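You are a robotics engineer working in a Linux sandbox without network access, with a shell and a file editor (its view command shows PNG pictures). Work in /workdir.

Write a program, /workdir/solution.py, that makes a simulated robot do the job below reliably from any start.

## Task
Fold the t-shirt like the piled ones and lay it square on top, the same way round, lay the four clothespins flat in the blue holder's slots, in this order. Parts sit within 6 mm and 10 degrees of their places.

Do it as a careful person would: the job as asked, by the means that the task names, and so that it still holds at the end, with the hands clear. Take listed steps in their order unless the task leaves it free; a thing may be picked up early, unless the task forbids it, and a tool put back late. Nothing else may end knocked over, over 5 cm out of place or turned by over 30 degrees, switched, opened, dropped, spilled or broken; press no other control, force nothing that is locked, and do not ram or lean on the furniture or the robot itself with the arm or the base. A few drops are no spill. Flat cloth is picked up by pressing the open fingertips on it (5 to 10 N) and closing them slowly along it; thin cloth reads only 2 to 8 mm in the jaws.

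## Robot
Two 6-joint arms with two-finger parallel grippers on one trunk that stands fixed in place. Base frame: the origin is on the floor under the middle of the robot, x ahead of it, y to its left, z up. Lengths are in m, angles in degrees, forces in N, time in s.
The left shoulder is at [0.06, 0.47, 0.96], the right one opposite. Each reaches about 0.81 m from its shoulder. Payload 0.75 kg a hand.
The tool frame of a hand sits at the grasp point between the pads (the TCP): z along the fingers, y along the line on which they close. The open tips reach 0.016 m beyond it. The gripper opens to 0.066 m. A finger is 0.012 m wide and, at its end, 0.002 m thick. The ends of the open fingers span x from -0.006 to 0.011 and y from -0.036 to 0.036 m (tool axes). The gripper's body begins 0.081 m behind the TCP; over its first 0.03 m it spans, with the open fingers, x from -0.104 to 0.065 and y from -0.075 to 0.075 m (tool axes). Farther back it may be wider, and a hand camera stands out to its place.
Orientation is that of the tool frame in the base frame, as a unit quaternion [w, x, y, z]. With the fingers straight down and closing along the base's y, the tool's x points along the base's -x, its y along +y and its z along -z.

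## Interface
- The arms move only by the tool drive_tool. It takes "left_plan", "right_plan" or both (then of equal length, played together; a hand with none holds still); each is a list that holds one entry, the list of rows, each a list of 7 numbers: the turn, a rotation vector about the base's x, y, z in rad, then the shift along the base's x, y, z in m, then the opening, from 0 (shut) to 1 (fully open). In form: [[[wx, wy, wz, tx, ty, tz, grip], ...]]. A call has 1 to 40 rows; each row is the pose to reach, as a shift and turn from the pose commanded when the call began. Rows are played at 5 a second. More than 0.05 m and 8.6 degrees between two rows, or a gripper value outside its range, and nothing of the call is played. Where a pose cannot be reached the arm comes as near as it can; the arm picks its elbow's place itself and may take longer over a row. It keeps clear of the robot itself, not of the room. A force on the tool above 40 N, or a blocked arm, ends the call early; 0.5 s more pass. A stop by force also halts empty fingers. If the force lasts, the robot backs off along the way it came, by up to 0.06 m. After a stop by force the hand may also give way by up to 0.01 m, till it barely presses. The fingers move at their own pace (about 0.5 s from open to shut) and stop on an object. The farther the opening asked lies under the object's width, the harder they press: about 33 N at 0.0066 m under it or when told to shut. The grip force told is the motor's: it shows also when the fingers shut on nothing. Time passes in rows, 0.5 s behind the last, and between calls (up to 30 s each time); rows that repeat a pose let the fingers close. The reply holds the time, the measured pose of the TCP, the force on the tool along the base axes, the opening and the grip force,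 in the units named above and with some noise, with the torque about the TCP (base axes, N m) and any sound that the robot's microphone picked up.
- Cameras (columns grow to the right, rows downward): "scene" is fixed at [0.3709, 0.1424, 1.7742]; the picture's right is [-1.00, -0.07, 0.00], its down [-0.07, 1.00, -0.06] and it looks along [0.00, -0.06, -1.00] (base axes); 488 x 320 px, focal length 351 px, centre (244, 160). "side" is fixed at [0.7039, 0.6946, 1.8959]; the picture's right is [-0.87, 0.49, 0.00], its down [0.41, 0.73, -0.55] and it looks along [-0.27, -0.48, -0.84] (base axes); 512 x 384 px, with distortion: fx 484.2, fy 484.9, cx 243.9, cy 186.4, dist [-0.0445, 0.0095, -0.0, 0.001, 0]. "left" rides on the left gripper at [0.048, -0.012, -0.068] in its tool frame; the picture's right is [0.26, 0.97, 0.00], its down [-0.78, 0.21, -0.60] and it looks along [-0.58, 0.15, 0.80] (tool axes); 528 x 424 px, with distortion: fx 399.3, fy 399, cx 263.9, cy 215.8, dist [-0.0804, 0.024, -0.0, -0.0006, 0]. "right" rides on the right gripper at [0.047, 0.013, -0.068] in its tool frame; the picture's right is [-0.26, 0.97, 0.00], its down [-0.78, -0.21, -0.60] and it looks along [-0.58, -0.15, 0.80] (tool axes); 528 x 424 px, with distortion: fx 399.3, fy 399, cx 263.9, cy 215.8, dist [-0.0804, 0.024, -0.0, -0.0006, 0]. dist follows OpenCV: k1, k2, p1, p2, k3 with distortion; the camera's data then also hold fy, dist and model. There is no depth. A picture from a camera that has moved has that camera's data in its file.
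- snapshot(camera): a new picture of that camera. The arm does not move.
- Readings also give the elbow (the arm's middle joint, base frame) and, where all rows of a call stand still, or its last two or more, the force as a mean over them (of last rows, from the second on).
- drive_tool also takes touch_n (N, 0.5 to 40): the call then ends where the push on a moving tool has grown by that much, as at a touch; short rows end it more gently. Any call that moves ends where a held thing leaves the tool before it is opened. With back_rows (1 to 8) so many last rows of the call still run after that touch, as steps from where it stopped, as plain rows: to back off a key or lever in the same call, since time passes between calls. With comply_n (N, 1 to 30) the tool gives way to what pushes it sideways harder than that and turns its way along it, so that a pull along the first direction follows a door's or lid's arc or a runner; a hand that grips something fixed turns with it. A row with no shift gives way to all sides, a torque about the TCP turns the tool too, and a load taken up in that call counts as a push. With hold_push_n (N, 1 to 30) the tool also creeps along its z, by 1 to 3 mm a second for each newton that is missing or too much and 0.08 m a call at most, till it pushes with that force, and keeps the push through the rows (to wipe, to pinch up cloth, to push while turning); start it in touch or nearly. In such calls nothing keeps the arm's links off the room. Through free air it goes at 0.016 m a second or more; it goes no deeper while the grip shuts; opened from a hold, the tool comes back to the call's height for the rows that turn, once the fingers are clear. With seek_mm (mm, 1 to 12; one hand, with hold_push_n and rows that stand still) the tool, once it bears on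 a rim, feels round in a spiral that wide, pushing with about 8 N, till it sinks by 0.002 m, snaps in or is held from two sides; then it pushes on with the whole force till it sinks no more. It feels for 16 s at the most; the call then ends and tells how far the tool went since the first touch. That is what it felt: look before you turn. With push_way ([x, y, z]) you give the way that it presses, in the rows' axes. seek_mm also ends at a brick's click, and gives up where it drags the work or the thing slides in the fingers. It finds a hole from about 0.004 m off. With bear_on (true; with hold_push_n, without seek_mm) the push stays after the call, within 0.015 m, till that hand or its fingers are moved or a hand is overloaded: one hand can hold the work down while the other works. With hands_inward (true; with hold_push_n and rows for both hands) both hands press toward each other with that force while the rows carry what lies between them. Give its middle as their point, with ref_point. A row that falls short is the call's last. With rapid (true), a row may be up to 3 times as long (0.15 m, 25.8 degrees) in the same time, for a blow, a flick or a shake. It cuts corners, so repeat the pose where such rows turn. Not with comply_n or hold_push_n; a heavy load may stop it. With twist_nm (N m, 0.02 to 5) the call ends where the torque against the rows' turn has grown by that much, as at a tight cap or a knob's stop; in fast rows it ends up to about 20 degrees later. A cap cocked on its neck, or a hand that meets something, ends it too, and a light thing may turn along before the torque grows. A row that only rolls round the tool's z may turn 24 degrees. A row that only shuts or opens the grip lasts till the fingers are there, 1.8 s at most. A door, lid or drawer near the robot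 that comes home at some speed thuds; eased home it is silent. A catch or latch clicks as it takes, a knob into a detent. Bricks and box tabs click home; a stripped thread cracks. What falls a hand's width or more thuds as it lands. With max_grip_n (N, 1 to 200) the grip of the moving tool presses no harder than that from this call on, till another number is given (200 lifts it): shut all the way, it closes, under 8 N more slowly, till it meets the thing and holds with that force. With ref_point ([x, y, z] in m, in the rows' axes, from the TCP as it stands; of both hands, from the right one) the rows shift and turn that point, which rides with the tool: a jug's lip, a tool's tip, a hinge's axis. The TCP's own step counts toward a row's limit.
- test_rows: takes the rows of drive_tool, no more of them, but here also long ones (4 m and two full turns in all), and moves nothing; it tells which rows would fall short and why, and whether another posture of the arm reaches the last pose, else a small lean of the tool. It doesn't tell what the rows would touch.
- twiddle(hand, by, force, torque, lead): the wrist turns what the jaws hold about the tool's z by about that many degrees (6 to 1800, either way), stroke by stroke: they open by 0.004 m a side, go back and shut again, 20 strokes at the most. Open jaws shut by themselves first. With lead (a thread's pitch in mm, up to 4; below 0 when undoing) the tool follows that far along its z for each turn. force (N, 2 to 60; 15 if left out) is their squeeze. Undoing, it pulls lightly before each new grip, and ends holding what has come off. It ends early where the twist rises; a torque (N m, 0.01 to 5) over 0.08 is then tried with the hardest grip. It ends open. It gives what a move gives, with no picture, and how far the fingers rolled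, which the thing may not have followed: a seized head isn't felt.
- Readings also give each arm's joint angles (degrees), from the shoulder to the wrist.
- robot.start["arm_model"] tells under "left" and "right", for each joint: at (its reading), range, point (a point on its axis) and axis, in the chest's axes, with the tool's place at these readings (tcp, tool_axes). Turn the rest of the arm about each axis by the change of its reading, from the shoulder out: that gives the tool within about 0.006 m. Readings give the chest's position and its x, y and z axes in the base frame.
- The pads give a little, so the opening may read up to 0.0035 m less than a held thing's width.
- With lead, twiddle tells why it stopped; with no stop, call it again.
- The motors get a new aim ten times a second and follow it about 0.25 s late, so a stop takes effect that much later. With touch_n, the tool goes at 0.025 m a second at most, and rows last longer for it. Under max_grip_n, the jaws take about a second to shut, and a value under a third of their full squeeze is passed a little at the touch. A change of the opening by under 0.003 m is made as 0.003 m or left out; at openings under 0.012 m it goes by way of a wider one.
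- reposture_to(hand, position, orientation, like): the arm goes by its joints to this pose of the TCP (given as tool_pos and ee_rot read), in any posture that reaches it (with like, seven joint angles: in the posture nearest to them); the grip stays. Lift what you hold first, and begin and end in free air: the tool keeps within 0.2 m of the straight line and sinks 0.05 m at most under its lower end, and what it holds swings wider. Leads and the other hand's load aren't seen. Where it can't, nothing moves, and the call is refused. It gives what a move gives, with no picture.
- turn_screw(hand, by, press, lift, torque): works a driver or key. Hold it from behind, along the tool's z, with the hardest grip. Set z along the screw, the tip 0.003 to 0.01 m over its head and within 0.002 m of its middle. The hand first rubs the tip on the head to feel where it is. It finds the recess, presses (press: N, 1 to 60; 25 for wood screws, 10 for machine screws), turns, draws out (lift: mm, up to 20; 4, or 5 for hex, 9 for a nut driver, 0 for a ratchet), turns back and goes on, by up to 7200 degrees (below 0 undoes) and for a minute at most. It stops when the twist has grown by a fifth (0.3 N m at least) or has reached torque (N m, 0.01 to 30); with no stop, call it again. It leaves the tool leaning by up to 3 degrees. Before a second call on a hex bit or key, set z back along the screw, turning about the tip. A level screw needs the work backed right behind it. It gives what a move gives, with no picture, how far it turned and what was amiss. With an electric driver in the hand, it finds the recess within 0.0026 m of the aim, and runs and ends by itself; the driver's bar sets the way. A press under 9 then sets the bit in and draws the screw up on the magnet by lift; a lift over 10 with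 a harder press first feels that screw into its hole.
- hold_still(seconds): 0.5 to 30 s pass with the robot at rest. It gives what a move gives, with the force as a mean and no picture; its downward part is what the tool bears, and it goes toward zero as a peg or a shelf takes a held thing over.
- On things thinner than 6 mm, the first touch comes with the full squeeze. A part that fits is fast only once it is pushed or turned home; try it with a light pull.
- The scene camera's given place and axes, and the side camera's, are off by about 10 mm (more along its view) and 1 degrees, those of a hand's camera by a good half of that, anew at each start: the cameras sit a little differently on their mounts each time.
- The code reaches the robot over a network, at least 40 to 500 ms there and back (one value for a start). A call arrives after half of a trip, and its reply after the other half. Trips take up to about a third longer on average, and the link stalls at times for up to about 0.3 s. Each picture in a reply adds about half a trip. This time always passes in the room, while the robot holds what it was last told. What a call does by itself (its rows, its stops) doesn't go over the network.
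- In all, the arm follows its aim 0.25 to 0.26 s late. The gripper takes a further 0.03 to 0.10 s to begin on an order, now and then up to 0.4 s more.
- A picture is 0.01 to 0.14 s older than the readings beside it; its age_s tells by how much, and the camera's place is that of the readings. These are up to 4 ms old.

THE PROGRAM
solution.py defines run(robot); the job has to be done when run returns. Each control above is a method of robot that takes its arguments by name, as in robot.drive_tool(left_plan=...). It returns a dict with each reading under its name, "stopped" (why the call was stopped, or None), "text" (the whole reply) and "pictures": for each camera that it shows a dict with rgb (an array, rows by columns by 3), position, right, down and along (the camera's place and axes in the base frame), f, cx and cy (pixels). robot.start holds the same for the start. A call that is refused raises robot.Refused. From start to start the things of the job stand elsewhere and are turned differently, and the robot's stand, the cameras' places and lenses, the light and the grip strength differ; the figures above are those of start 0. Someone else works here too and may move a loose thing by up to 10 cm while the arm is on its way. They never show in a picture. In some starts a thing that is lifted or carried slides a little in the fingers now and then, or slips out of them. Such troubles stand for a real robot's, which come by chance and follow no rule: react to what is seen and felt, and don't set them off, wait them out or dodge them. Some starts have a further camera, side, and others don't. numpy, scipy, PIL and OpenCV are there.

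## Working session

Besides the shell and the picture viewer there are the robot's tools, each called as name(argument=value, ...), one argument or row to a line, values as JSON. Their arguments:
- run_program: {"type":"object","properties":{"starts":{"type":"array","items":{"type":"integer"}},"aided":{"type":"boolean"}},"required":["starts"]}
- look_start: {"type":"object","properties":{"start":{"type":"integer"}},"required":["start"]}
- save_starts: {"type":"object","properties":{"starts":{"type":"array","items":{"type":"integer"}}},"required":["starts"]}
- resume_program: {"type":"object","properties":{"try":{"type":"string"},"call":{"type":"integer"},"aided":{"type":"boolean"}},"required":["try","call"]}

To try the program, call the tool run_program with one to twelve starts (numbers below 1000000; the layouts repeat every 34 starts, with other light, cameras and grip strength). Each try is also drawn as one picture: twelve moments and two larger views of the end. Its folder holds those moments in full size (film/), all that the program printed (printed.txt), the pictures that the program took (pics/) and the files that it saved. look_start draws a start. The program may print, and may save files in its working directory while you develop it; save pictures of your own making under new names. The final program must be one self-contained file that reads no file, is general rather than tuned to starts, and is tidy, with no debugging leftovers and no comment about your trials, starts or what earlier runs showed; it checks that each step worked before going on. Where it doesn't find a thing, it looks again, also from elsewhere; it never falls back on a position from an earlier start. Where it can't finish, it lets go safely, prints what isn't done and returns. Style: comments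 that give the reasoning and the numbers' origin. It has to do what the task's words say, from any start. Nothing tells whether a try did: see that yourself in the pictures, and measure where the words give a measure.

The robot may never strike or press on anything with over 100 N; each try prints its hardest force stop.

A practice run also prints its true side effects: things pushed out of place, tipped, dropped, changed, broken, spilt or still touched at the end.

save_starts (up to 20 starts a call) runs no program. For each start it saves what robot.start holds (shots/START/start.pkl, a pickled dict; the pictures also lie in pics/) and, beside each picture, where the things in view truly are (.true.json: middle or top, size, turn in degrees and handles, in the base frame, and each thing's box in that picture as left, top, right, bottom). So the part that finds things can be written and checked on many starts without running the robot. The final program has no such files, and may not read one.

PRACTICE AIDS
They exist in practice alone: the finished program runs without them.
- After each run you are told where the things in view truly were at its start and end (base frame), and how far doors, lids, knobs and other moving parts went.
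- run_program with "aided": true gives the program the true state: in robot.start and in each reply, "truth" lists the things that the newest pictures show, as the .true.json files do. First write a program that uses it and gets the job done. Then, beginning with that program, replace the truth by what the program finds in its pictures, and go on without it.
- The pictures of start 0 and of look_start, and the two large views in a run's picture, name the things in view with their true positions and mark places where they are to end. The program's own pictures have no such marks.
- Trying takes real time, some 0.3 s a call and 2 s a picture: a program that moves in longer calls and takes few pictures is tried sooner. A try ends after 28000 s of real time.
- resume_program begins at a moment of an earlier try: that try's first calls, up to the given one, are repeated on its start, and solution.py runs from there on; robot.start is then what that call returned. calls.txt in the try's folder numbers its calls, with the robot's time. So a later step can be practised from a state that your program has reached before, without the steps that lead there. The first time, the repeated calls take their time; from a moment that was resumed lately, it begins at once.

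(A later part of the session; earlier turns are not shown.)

View /workdir/pics/a.png

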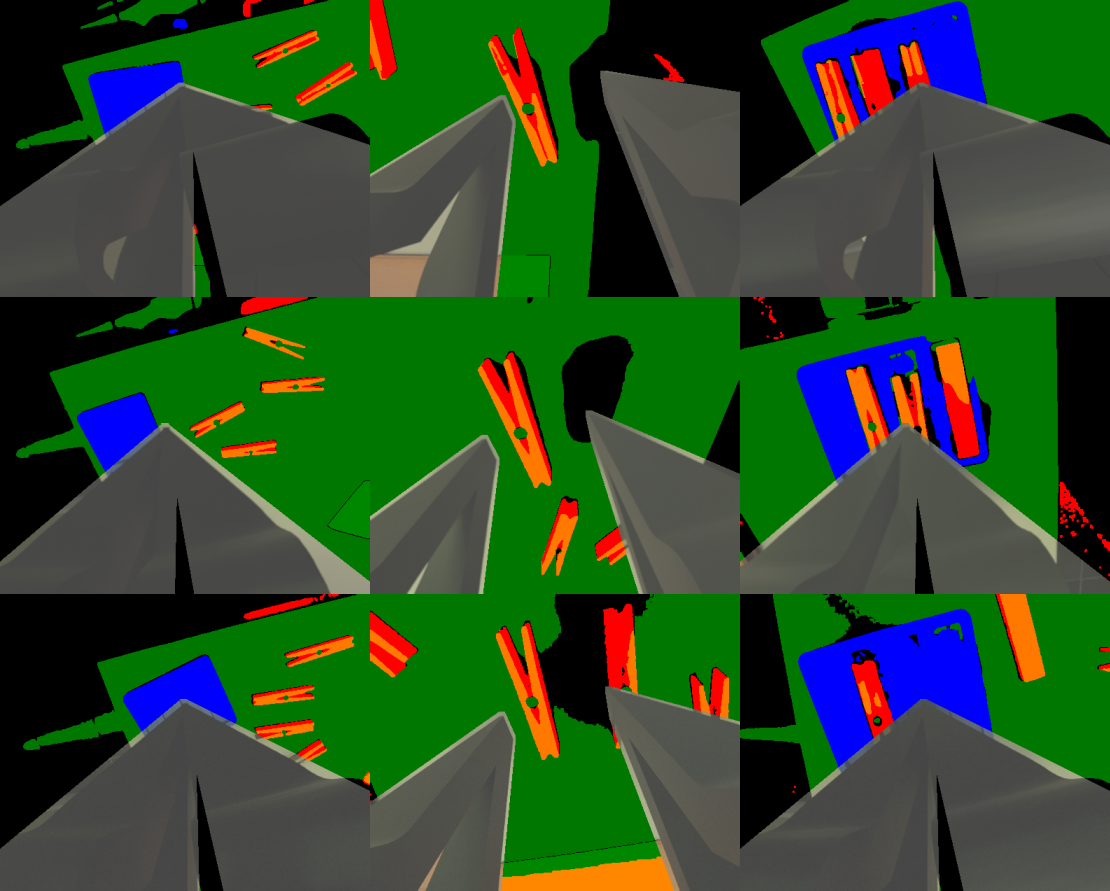

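```bash
cd /workdir && ls dev && wc -l dev/*.py && cat dev/f1_geom.py dev/f2_cam.py
```

```text
base.py
cam.py
dbg.py
e1.py
e2.py
e3.py
e4.py
e5.py
f1_geom.py
f2_cam.py
f3_arm.py
f4_calib.py
f5_find.py
f6_survey.py
f8_pins.py
kin.py
x1.py
x2.py
x3.py
x4.py
x5.py
x6.py
x7.py
x8.py
xc.py
xd.py
xe.py
y1.py
y2.py
   114 dev/base.py
    90 dev/cam.py
    53 dev/dbg.py
    22 dev/e1.py
    53 dev/e2.py
    45 dev/e3.py
    16 dev/e4.py
    26 dev/e5.py
   126 dev/f1_geom.py
   138 dev/f2_cam.py
   238 dev/f3_arm.py
    41 dev/f4_calib.py
   126 dev/f5_find.py
    53 dev/f6_survey.py
    47 dev/f8_pins.py
    17 dev/kin.py
    44 dev/x1.py
    15 dev/x2.py
    81 dev/x3.py
    31 dev/x4.py
   120 dev/x5.py
   143 dev/x6.py
    39 dev/x7.py
    72 dev/x8.py
    92 dev/xc.py
    49 dev/xd.py
    70 dev/xe.py
    27 dev/y1.py
    27 dev/y2.py
  2015 total
from functools import cached_property

import cv2
import numpy as np
from scipy.optimize import least_squares
from scipy.spatial.transform import Rotation

# ---------------------------------------------------------------- geometry
# Metres throughout. Headings and leans are in degrees, joint angles in radians.

TABLE = 0.74                                  # height of the table top
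UP = np.array([0.0, 0.0, 1.0])
DOWN = np.diag([-1.0, 1.0, -1.0])             # tool axes, fingers down and closing along y
TIP = np.array([0.003, 0.0, 0.016])           # middle of the fingers' ends, tool frame
FULL_GAP = 0.066


class Unfinished(Exception):
    """A step that could not be done."""


def unit(heading):
    """Level unit vector with this heading."""
    return np.array([np.cos(np.radians(heading)), np.sin(np.radians(heading)), 0.0])


def heading_of(v):
    return float(np.degrees(np.arctan2(v[1], v[0])))


def wrap(angle, period=360.0):
    return (angle + period / 2) % period - period / 2


def turn(rotvec):
    return Rotation.from_rotvec(rotvec).as_matrix()


def rotvec(R):
    return Rotation.from_matrix(R).as_rotvec()


def about_y(a):
    return np.array([[np.cos(a), 0, np.sin(a)], [0, 1, 0], [-np.sin(a), 0, np.cos(a)]])


def about_z(a):
    return np.array([[np.cos(a), -np.sin(a), 0], [np.sin(a), np.cos(a), 0], [0, 0, 1]])


def tipped(lean, toward):
    """The turn that swings downward fingers by `lean` toward a heading."""
    return turn(unit(toward - 90) * np.radians(lean))


def tool_axes(yaw, lean=0.0, toward=None):
    """Fingers down, the camera facing `yaw`, the jaws closing across it; then leaned."""
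    return tipped(lean, yaw if toward is None else toward) @ about_z(np.radians(yaw)) @ DOWN


def blend(R0, R1, share):
    return turn(rotvec(R1 @ R0.T) * share) @ R0


class Frame:
    """A place on the table: u runs along its heading, v to the left of that."""

    def __init__(self, x, y, yaw):
        self.origin, self.yaw = np.array([x, y, TABLE]), yaw
        self.u, self.v = unit(yaw), unit(yaw + 90)

    def __call__(self, u, v, height=0.0):
        return self.origin + u * self.u + v * self.v + height * UP

    def local(self, points):
        return (np.asarray(points) - self.origin) @ np.stack([self.u, self.v], 1)

    def shifted(self, u, v, yaw=0.0):
        return frame_at(self(u, v), self.yaw + yaw)


def frame_at(point, yaw):
    return Frame(point[0], point[1], yaw)


def apart(a, b):
    """Distance of two points as seen from above."""
    return float(np.hypot(a[0] - b[0], a[1] - b[1]))


def nearest(frames, point, within):
    frame = min(frames, key=lambda frame: apart(frame.origin, point), default=None)
    return frame if frame and apart(frame.origin, point) < within else None


def signed_distance(points, polygon):
    """Distance of 2-D points from an anticlockwise polygon, negative inside."""
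    side = np.roll(polygon, -1, 0) - polygon
    to = points[:, None] - polygon
    off = to - np.clip((to * side).sum(-1) / (side * side).sum(-1), 0, 1)[..., None] * side
    size = np.linalg.norm(off, axis=-1)
    each, k = np.arange(len(points)), size.argmin(1)
    return size[each, k] * np.sign(side[k, 1] * off[each, k, 0] - side[k, 0] * off[each, k, 1])


def box(length, width):
    """An anticlockwise rectangle about the origin."""
    return np.array([[1, -1], [1, 1], [-1, 1], [-1, -1]]) * [length / 2, width / 2]


def mirrored(half):
    """An anticlockwise polygon from its left half, given from back to front."""
    return np.array([(u, -v) for u, v in half] + [(u, v) for u, v in half[::-1] if v])


def robust_fit(misses, doubt, scales):
    """Least squares whose misses count less beyond each scale in turn; `doubt` holds the unknowns near 0."""
    x, doubt = np.zeros(len(doubt)), np.asarray(doubt)
    for scale in scales:
        for _ in range(4):
            miss = misses(x)
            slope = np.stack([misses(x + step) - miss for step in np.eye(len(x)) * 1e-5], 1) / 1e-5
            weight = 1 / (1 + (miss / scale) ** 2) / scale ** 2
            x = x - np.linalg.solve(slope.T @ (slope * weight[:, None]) + np.diag(doubt ** -2.0),
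                                    slope.T @ (weight * miss) + x / doubt ** 2)
    return x
# ---------------------------------------------------------------- pictures

class Picture:
    """An image with its lens and the camera's place and axes (right, down, along)."""

    def __init__(self, data):
        self.rgb = data["rgb"]
        self.K = np.array([[data["f"], 0, data["cx"]], [0, data.get("fy", data["f"]), data["cy"]], [0, 0, 1]])
        self.dist = np.array(data.get("dist", np.zeros(5)), float)
        self.place = np.array(data["position"], float)
        self.axes = Rotation.from_matrix(np.stack([data["right"], data["down"], data["along"]], 1)).as_matrix()
        self.hidden = np.zeros(self.rgb.shape[:2], bool)       # what the fingers cover

    def rays(self, pixels):
        """Rays through pixels, in the camera's own axes."""
        flat = cv2.undistortPoints(np.asarray(pixels, float).reshape(-1, 1, 2), self.K, self.dist).reshape(-1, 2)
        return np.c_[flat, np.ones(len(flat))]

    def pixels(self, points):
        seen = (np.asarray(points) - self.place) @ self.axes
        depth = np.maximum(seen[..., 2], 1e-3)
        x, y = seen[..., 0] / depth, seen[..., 1] / depth
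        k1, k2, p1, p2, k3 = self.dist
        r2 = np.minimum(x * x + y * y, 1.5)            # the polynomial folds back far outside the frame
        gain = 1 + k1 * r2 + k2 * r2 ** 2 + k3 * r2 ** 3
        x, y = (x * gain + 2 * p1 * x * y + p2 * (r2 + 2 * x * x),
                y * gain + 2 * p2 * x * y + p1 * (r2 + 2 * y * y))
        return np.clip(np.stack([x, y], -1) * self.K.diagonal()[:2] + self.K[:2, 2], -1e4, 1e4)

    def on_plane(self, pixels, z):
        return meet_plane(self.place, self.rays(pixels) @ self.axes.T, z)

    def from_above(self, image, frame, half, height, step):
        """An image of this picture's size, laid on a level square round a frame: rows along u, columns along v."""
        grid = np.arange(-round(half / step), round(half / step) + 1) * step
        at = self.pixels(frame(grid[:, None, None], grid[:, None], height)).astype(np.float32)
        return cv2.remap(image.astype(np.float32), at[..., 0], at[..., 1], cv2.INTER_LINEAR)

    @cached_property
    def kinds(self):
        """Masks of cloth, holder, wood and bare table.

        Ratios of colours keep their values in shadow. In redness, cloth gives over 0.15, the table
        under 0.03 and the pins 0.06 to 0.1 more than the table. Only the holder is more blue than red.
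        """
        r, g, b = cv2.split(cv2.GaussianBlur(self.rgb.astype(np.float32), (0, 0), 0.8))
        redness, blueness = (r - g) / (r + g + 30), (b - r) / (b + r + 30)
        cloth, holder = (redness > 0.125) & (r > 60), blueness > 0.05
        table = (redness < 0.07) & (g > 85) & ~holder
        wood = redness > (np.median(redness[table]) if table.any() else 0.0) + 0.04
        wood &= ~grown(opened(redness > 0.17, 9), 9)           # cloth, with its blurred edge
        kinds = {"cloth": cloth, "holder": holder, "wood": wood, "table": table}
        return {kind: opened(mask, 3) & ~self.hidden for kind, mask in kinds.items()}

    def rim(self, kind):
        """Pixels along the line where a kind of thing meets bare table."""
        by_table = grown(self.kinds["table"], 7)
        by_table[:2], by_table[-2:], by_table[:, :2], by_table[:, -2:] = 0, 0, 0, 0
        found = [np.zeros((0, 2))]
        for contour in contours(self.kinds[kind], 150):
            along = np.roll(contour, -3, 0) - np.roll(contour, 3, 0)
            along = along / np.maximum(np.linalg.norm(along, axis=1), 1e-6)[:, None]
            # A contour runs through a thing's last pixels, about half a pixel inside its edge.
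            edge = contour + 0.4 * np.c_[-along[:, 1], along[:, 0]]
            found.append(edge[by_table[contour[:, 1], contour[:, 0]]])
        return np.concatenate(found)


def meet_plane(place, rays, z):
    return place + rays * ((z - place[2]) / np.minimum(rays[:, 2], -1e-3))[:, None]


def grown(mask, size):
    return cv2.dilate(mask.astype(np.uint8), np.ones((size, size), np.uint8)) > 0


def opened(mask, size):
    return cv2.morphologyEx(mask.astype(np.uint8), cv2.MORPH_OPEN, np.ones((size, size), np.uint8)) > 0


def contours(mask, least_area):
    found = cv2.findContours(mask.astype(np.uint8), cv2.RETR_EXTERNAL, cv2.CHAIN_APPROX_NONE)[0]
    return [contour[:, 0] for contour in found if cv2.contourArea(contour) > least_area]


def thinned(points, most):
    return points[np.linspace(0, len(points) - 1, min(most, len(points))).astype(int)]


# The last 30 mm of a finger as the hand camera sees it (tool frame, y counted from the pad).
FINGER = np.array([[0.0134, 0.0144, -0.014], [0.008, -0.0002, 0.016],
                   [-0.0021, -0.0003, 0.016], [-0.0125, 0.0023, -0.014]])


def finger_mask(picture, mount, gap):
    """The pixels that the fingers cover: their edges run on straight to the picture's border."""
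    mask = np.zeros(picture.rgb.shape[:2], np.uint8)
    for side in (-1, 1):
        seen = ((FINGER + [0, gap / 2, 0]) * [1, side, 1] - mount[0]) @ mount[1]
        corners = picture.pixels(picture.place + seen @ picture.axes.T)
        corners[[0, 3]] += 12 * (corners[[0, 3]] - corners[[1, 2]])
        cv2.fillPoly(mask, [corners.astype(np.int32)], 1)
    return grown(mask, 9)


def fit_mount(picture, place, axes, gap):
    """The hand camera's true place and axes in the tool frame, from the dark fingers' outline.

    Also gives how many outline pixels lie within 1.5 px of the fitted fingers.
    """
    value = cv2.GaussianBlur(picture.rgb.max(2).astype(np.float32), (0, 0), 0.8)
    high, low = cv2.dilate(value, np.ones((9, 9))), cv2.erode(value, np.ones((9, 9)))
    dark = (value < 75) | ((high - low > 70) & (value < (high + low) / 2) & (low < 60))
    rim = np.concatenate(contours(opened(dark, 3), 3000) + [np.zeros((0, 2), int)])
    rim = rim[(high[rim[:, 1], rim[:, 0]] > 110) & (rim.min(1) > 3) & (rim[:, 0] < value.shape[1] - 4)]
    if len(rim) < 100:
        return place, axes, 0
    seen, focal = picture.rays(rim)[:, :2], picture.K[0, 0]

    def view(x, points):
        p = (points - place - x[:3]) @ turn(x[3:]) @ axes
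        return p[:, :2] / p[:, 2:]

    def misses(x, seen):
        both = np.array([signed_distance(seen, view(x, (FINGER + [0, gap / 2, 0]) * [1, s, 1])[::-s])
                         for s in (-1, 1)])
        return both[abs(both).argmin(0), np.arange(len(seen))] * focal

    x = np.zeros(6)
    for gate, scale in ((60, 10), (25, 5), (10, 2), (4, 1)):
        tips = view(x, np.array([[0, -gap / 2, TIP[2]], [0, gap / 2, TIP[2]]]))
        near = np.linalg.norm(seen[:, None] - tips, axis=-1).min(1) * focal < 85
        used = seen[near & (abs(misses(x, seen)) < gate)]
        # Two fingertips fix the camera's place far better than its turn, which is held back.
        x = least_squares(lambda x: np.r_[misses(x, used), x[:3] / 0.005, x[3:] / 0.003], x,
                          loss="soft_l1", f_scale=scale, x_scale=0.005).x
    return place + x[:3], turn(x[3:]) @ axes, int((abs(misses(x, used)) < 1.5).sum())
```

```bash
cd /workdir && cat dev/f3_arm.py dev/f4_calib.py
```

```text
# ---------------------------------------------------------------- arms

# Both arms, from robot.start["arm_model"]: the shoulder turns and pitches, the elbow
# pitches, the wrist rolls, pitches and rolls. The rolls of the left arm are mirrored.
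SHOULDER = {"left": np.array([0.06, 0.47, 0.96]), "right": np.array([0.06, -0.47, 0.96])}
MIRROR = {"left": -1.0, "right": 1.0}
UPPER_ARM, FOREARM, HAND = np.array([0.06, 0.0, 0.3]), 0.3, 0.2
SHOULDER_STOP = np.radians(70)


def forward(side, q):
    """Fingertip and tool axes at six joint angles."""
    m = MIRROR[side]
    upper = about_z(m * q[0]) @ about_y(q[1])
    fore = upper @ about_y(q[2])
    R = fore @ about_z(m * q[3]) @ about_y(q[4]) @ about_z(m * q[5])
    return SHOULDER[side] + upper @ UPPER_ARM + fore[:, 2] * FOREARM + R @ (TIP + HAND * UP), R


def inverse(side, tip, R, near):
    """Joint angles for a pose, with the elbow up and the wrist's two rolls close to those of `near`."""
    m = MIRROR[side]
    wrist = tip - R @ (TIP + HAND * UP) - SHOULDER[side]
    swing, out = np.arctan2(wrist[1], wrist[0]), np.hypot(wrist[0], wrist[1])
    a, b, crook = np.linalg.norm(UPPER_ARM), FOREARM, np.arctan2(UPPER_ARM[0], UPPER_ARM[2])
    bend = np.arccos(np.clip((wrist @ wrist - a * a - b * b) / (2 * a * b), -1, 1))
    pitch = np.arctan2(out, wrist[2]) - np.arctan2(b * np.sin(bend), a + b * np.cos(bend)) - crook
    W = (about_z(swing) @ about_y(pitch + bend + crook) @ about_z(m * near[3])).T @ R
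    # With the wrist straight to within a few degrees the pose says nothing of the forearm's roll: it stays.
    x, y = W[:2, 2]
    roll = np.arctan2(2 * x * y, x * x - y * y + max(0.06 ** 2 - x * x - y * y, 0)) / 2
    W = about_z(roll).T @ W
    nod = np.arctan2(W[0, 2], W[2, 2])
    W = about_y(nod).T @ W
    last = near[5] + wrap(m * np.arctan2(W[1, 0], W[0, 0]) - near[5], 2 * np.pi)
    return np.array([m * swing, pitch, bend + crook, near[3] + m * roll, nod, last])


# Friction makes each joint stop short of its command by about this much, in the way it last moved.
DEAD_BAND = np.radians([0.35, 0.58, 0.42, 0.22, 0.22, 0.35])
ROW_STEP, ROW_TURN = 0.036, 6.5        # leaves room under drive_tool's 0.05 m and 8.6 degrees for the above


class Arm:
    """One arm, moved in true fingertip poses: its joints' errors and friction are allowed for."""

    def __init__(self, robot, side, reading):
        self.robot, self.side = robot, side
        self.reading = reading         # the newest readings, shared by both arms
        self.grip = float(np.clip(self.gap / FULL_GAP, 0, 1))
        self.offsets = np.zeros(6)     # true minus read joint angles
        self.shift = np.zeros(3)       # true minus told place of the shoulder
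        self.slack = np.zeros(6)       # how far each joint's command is ahead of the joint
        self.mount = None              # the hand camera's place and axes in the tool frame, once calibrated

    @property
    def gap(self):
        return self.reading[self.side + "_finger_gap"]

    @property
    def force(self):
        return np.array(self.reading[self.side + "_contact_force"])

    def read_pose(self):
        w, x, y, z = self.reading[self.side + "_ee_rot"]
        R = Rotation.from_quat([x, y, z, w]).as_matrix()
        return np.array(self.reading[self.side + "_tool_pos"]) + R @ TIP, R

    @property
    def joints(self):
        told = np.radians(self.reading[self.side + "_joint angles"])[[0, 1, 3, 4, 5, 6]]
        return inverse(self.side, *self.read_pose(), told)      # finer than the told angles

    def pose_at(self, q):
        """The true pose at read joint angles."""
        tip, R = forward(self.side, q + self.offsets)
        return tip + self.shift, R

    def joints_at(self, tip, R, near):
        return inverse(self.side, tip - self.shift, R, near + self.offsets) - self.offsets

    @property
    def tip(self):
        return self.pose_at(self.joints)[0]

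    @property
    def axes(self):
        return self.pose_at(self.joints)[1]

    def away(self, point):
        """The heading from the shoulder to a point."""
        return heading_of(point - SHOULDER[self.side])

    def distance(self, point):
        return apart(point, SHOULDER[self.side])

    def easy_yaw(self, point, yaw):
        """Of `yaw` and its opposite, the one that keeps the last joint far from its stops."""
        return self.away(point) + wrap(yaw - self.away(point), 180)

    def spare(self, tip, R):
        """How much farther out the wrist could go. Low down, the shoulder's stop sets the limit."""
        wrist = tip - R @ (TIP + HAND * UP) - SHOULDER[self.side] - self.shift
        out, height = np.hypot(wrist[0], wrist[1]), wrist[2]
        elbow = about_y(SHOULDER_STOP + self.offsets[1]) @ UPPER_ARM
        if height < 0.09:
            return elbow[0] + np.sqrt(max(FOREARM ** 2 - (height - elbow[2]) ** 2, 0)) - out - 0.004
        return np.linalg.norm(UPPER_ARM) + FOREARM - 0.008 - np.hypot(out, height)

    def first_reachable(self, poses, margin=0.015):
        """The first of some poses with this much reach to spare, else the one with the most."""
        return max(poses, key=lambda pose: min(self.spare(*pose), margin))

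    def reaching(self, tip, R):
        """This pose, leaned away from the shoulder as little as it takes to reach it."""
        return self.first_reachable([(tip, tipped(lean, self.away(tip)) @ R) for lean in range(81)])

    def rows_for(self, poses, grips):
        """drive_tool's rows for true poses; the joint commands and slack that they end on; where each joint last turned."""
        q, slack, rows = self.joints, self.slack, []
        tip0, R0 = forward(self.side, q + slack)
        last, last_R, turned_at = tip0 - R0 @ TIP, R0, q
        for pose, opening in zip(poses, grips):
            goal = self.joints_at(*pose, q)
            ahead = np.where(abs(goal - q) > np.radians(0.04), np.sign(goal - q) * DEAD_BAND, slack)
            turned_at = np.where(ahead * slack <= 0, q, turned_at)
            q, slack = goal, ahead
            tip, R = forward(self.side, q + slack)
            # Where friction or a joint's stop asks for more than one row may do, later rows catch up.
            step, swing = tip - R @ TIP - last, rotvec(R @ last_R.T)
            last = last + step * min(1, 0.048 / max(np.linalg.norm(step), 1e-9))
            last_R = turn(swing * min(1, np.radians(8.3) / max(np.linalg.norm(swing), 1e-9))) @ last_R
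            rows.append([*rotvec(last_R @ R0.T), *(last - tip0 + R0 @ TIP), opening])
        return rows, (q + slack, slack, turned_at)

    def note_slack(self, command, slack, turned_at):
        """A joint that has clearly moved on trails by its whole dead band; any other by what is left over."""
        moving = (self.joints - turned_at) * np.sign(slack) > np.radians(0.3)
        self.slack = np.where(moving, slack, np.clip(command - self.joints, -DEAD_BAND, DEAD_BAND))

    def send(self, rows, **options):
        return play({self: rows}, **options)

    def move(self, way, grip=None, pace=1.0, **options):
        return move({self: way}, grip, pace, **options)

    def set_gap(self, gap, **options):
        """Open or shut the jaws where they are. A call may end early as cloth shifts in them, so it is repeated."""
        for _ in range(3):
            if self.send([[0] * 6 + [min(gap / FULL_GAP, 1)]] * 2, **options):
                break

    def lower(self, tip, R, heights):
        """Down to these heights over a pose, a call each: every step takes out the last one's error
        without a joint having to turn back."""
        for height in heights:
            self.move([(tip + UP * height, R)])

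    def travel(self, tip, R, grip=None):
        """Through free air by the joints, which keeps the wrist's rolls off their stops, and not lower than need be."""
        start, goal = self.joints, self.joints_at(tip, R, np.zeros(6))
        way, floor = [], min(self.tip[2], tip[2])
        for share in np.linspace(0, 1, int(np.degrees(abs(goal - start)).max() / 12) + 2)[1:]:
            point, axes = self.pose_at(start + (goal - start) * share)
            way.append((np.r_[point[:2], max(point[2], floor)], axes))
        return self.move(way, grip)

    def rise(self, height):
        """Straight up to at least this height over the table."""
        tip = np.r_[self.tip[:2], TABLE + height]
        if tip[2] > self.tip[2] + 0.005:
            self.move([self.reaching(tip, self.axes)])

    def park(self):
        """Out of the other arm's way and of the cameras' view."""
        self.rise(0.14)
        self.travel(SHOULDER[self.side] + [0.26, -0.02 * MIRROR[self.side], 0.06], tool_axes(0), 1.0)

    def look(self):
        """A new picture from the hand camera, placed where the camera truly is."""
        self.reading.update(self.robot.snapshot(camera=self.side))
        picture = Picture(self.reading["pictures"][self.side])
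        tip, R = self.read_pose()
        picture.side, picture.joints, picture.gap = self.side, self.joints, self.gap
        picture.given_mount = R.T @ (picture.place - tip) + TIP, R.T @ picture.axes
        if self.mount:
            picture.place, picture.axes = self.camera_at(picture.joints)
            picture.hidden = finger_mask(picture, self.mount, self.gap)
        return picture

    def camera_at(self, q):
        tip, R = self.pose_at(q)
        return tip + R @ (self.mount[0] - TIP), R @ self.mount[1]

    def view(self, spot, distance, yaw, lean=-15, grip=1.0):
        """A picture that shows a spot from this distance, in the part that the open fingers leave free.

        The spot lies 25 degrees off the fingers' way, so a lean of -25 looks straight down.
        """
        sight = np.array([-0.42, -0.15 * MIRROR[self.side], 0.89]) * distance + [0.045, 0, -0.084]
        choice = [tipped(more, self.away(spot)) @ tool_axes(yaw, lean) for more in range(0, 61, 2)]
        self.travel(*self.first_reachable([(spot - R @ sight, R) for R in choice], 0.02), grip)
        return self.look()


def play(plans, **options):
    """Play each arm's rows of turn, shift and opening together. True if they ran to their end."""
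    lead = next(iter(plans))
    lead.reading.update(lead.robot.drive_tool(
        **{arm.side + "_plan": [np.array(rows, float).tolist()] for arm, rows in plans.items()}, **options))
    for arm, rows in plans.items():
        arm.grip = float(rows[-1][6])
        if lead.reading["stopped"]:
            arm.slack = np.zeros(6)    # a stop sets the command to where the tool got
    return not lead.reading["stopped"]


def move(ways, grip=None, pace=1.0, **options):
    """Take arms through poses (tip, axes) in step and in straight lines; the opening goes evenly to `grip`."""
    poses = {arm: [(arm.tip, arm.axes)] for arm in ways}
    for goals in zip(*ways.values()):
        legs = [(arm, *poses[arm][-1], *goal) for arm, goal in zip(ways, goals)]
        n = 1
        for _, tip0, R0, tip, R in legs:
            swing = np.linalg.norm(rotvec(R @ R0.T))
            rows = max((np.linalg.norm(tip - tip0) + TIP[2] * swing) / ROW_STEP, np.degrees(swing) / ROW_TURN)
            n = max(n, int(rows / pace) + 1)
        for arm, tip0, R0, tip, R in legs:
            poses[arm] += [(tip0 + (tip - tip0) * k / n, blend(R0, R, k / n)) for k in range(1, n + 1)]
    count = len(next(iter(poses.values())))
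    grips = {arm: np.linspace(arm.grip, arm.grip if grip is None else grip, count) for arm in ways}
    for first in range(1, count, 40):
        plans = {arm: arm.rows_for(poses[arm][first:first + 40], grips[arm][first:]) for arm in ways}
        if not play({arm: rows for arm, (rows, _) in plans.items()}, **options):
            return False
        for arm, (_, end) in plans.items():
            arm.note_slack(*end)
    return True
# ---------------------------------------------------------------- the flat shirt, and calibration on it

# Half the outline of the flat shirt as (u from the hem, v from its middle line), measured in the
# hand camera's pictures: hem corner, armpit, the cuff's two ends, shoulder, collar, nape.
SHIRT = mirrored([(0.0, 0.166), (0.265, 0.166), (0.250, 0.204), (0.342, 0.261), (0.3995, 0.163),
                  (0.438, 0.067), (0.449, 0.054), (0.436, 0.026), (0.434, 0.0)])
RIM_Z = TABLE + 0.003                  # the flat shirt's rim

# What is expected of each unknown: six joint offsets, the hand camera's turn about the fingertips,
# and the fingertip's error at HOME. The readings are good to a few millimetres there, whatever the offsets.
ARM_DOUBT = np.r_[np.radians([0.8, 0.6, 0.7, 2.5, 2.5, 2.5, 0.4, 0.4, 0.05]), 0.0025, 0.0015, 0.0025]
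HOME = inverse("right", np.array([0.48, -0.42, 0.78]), DOWN, np.zeros(6))


def calibrate(arms, pictures, shirt):
    """Fit the arms' errors, and the shirt's place, to hand pictures of the flat shirt.

    The offsets, a few degrees at the wrist, hardly change during a job, so one fit serves all of it.
    Returns the shirt's frame and each picture's median miss.
    """
    mounts = {arm: max((fit_mount(p, *p.given_mount, p.gap) for p in pictures if p.side == arm.side),
                       key=lambda fitted: fitted[2]) for arm in arms}
    rims = [p.rays(thinned(rim, 80)) if len(rim := p.rim("cloth")) else np.zeros((0, 3)) for p in pictures]
    by_side = {arm.side: arm for arm in arms}

    def misses(x):
        """Sets the arms' errors. For each picture, how far its rim then lies off the outline, as an angle."""
        for arm, own in zip(arms, x[3:].reshape(len(arms), -1)):
            arm.offsets, tilt = own[:6], turn(own[6:9])
            arm.shift = own[9:] + forward(arm.side, HOME)[0] - forward(arm.side, HOME + arm.offsets)[0]
            arm.mount = TIP + tilt @ (mounts[arm][0] - TIP), tilt @ mounts[arm][1]
        frame, found = shirt.shifted(x[0], x[1], np.degrees(x[2])), []
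        for p, rays in zip(pictures, rims):
            place, axes = by_side[p.side].camera_at(p.joints)
            points = meet_plane(place, rays @ axes.T, RIM_Z)
            found.append(signed_distance(frame.local(points), SHIRT) / np.linalg.norm(points - place, axis=1))
        return found

    doubt = np.concatenate([[0.05, 0.05, 0.1]] + [ARM_DOUBT] * len(arms))
    x = robust_fit(lambda x: np.concatenate(misses(x)), doubt, (0.1, 0.05, 0.025, 0.012, 0.008))
    return shirt.shifted(x[0], x[1], np.degrees(x[2])), [np.median(abs(miss)) for miss in misses(x) if len(miss)]
```

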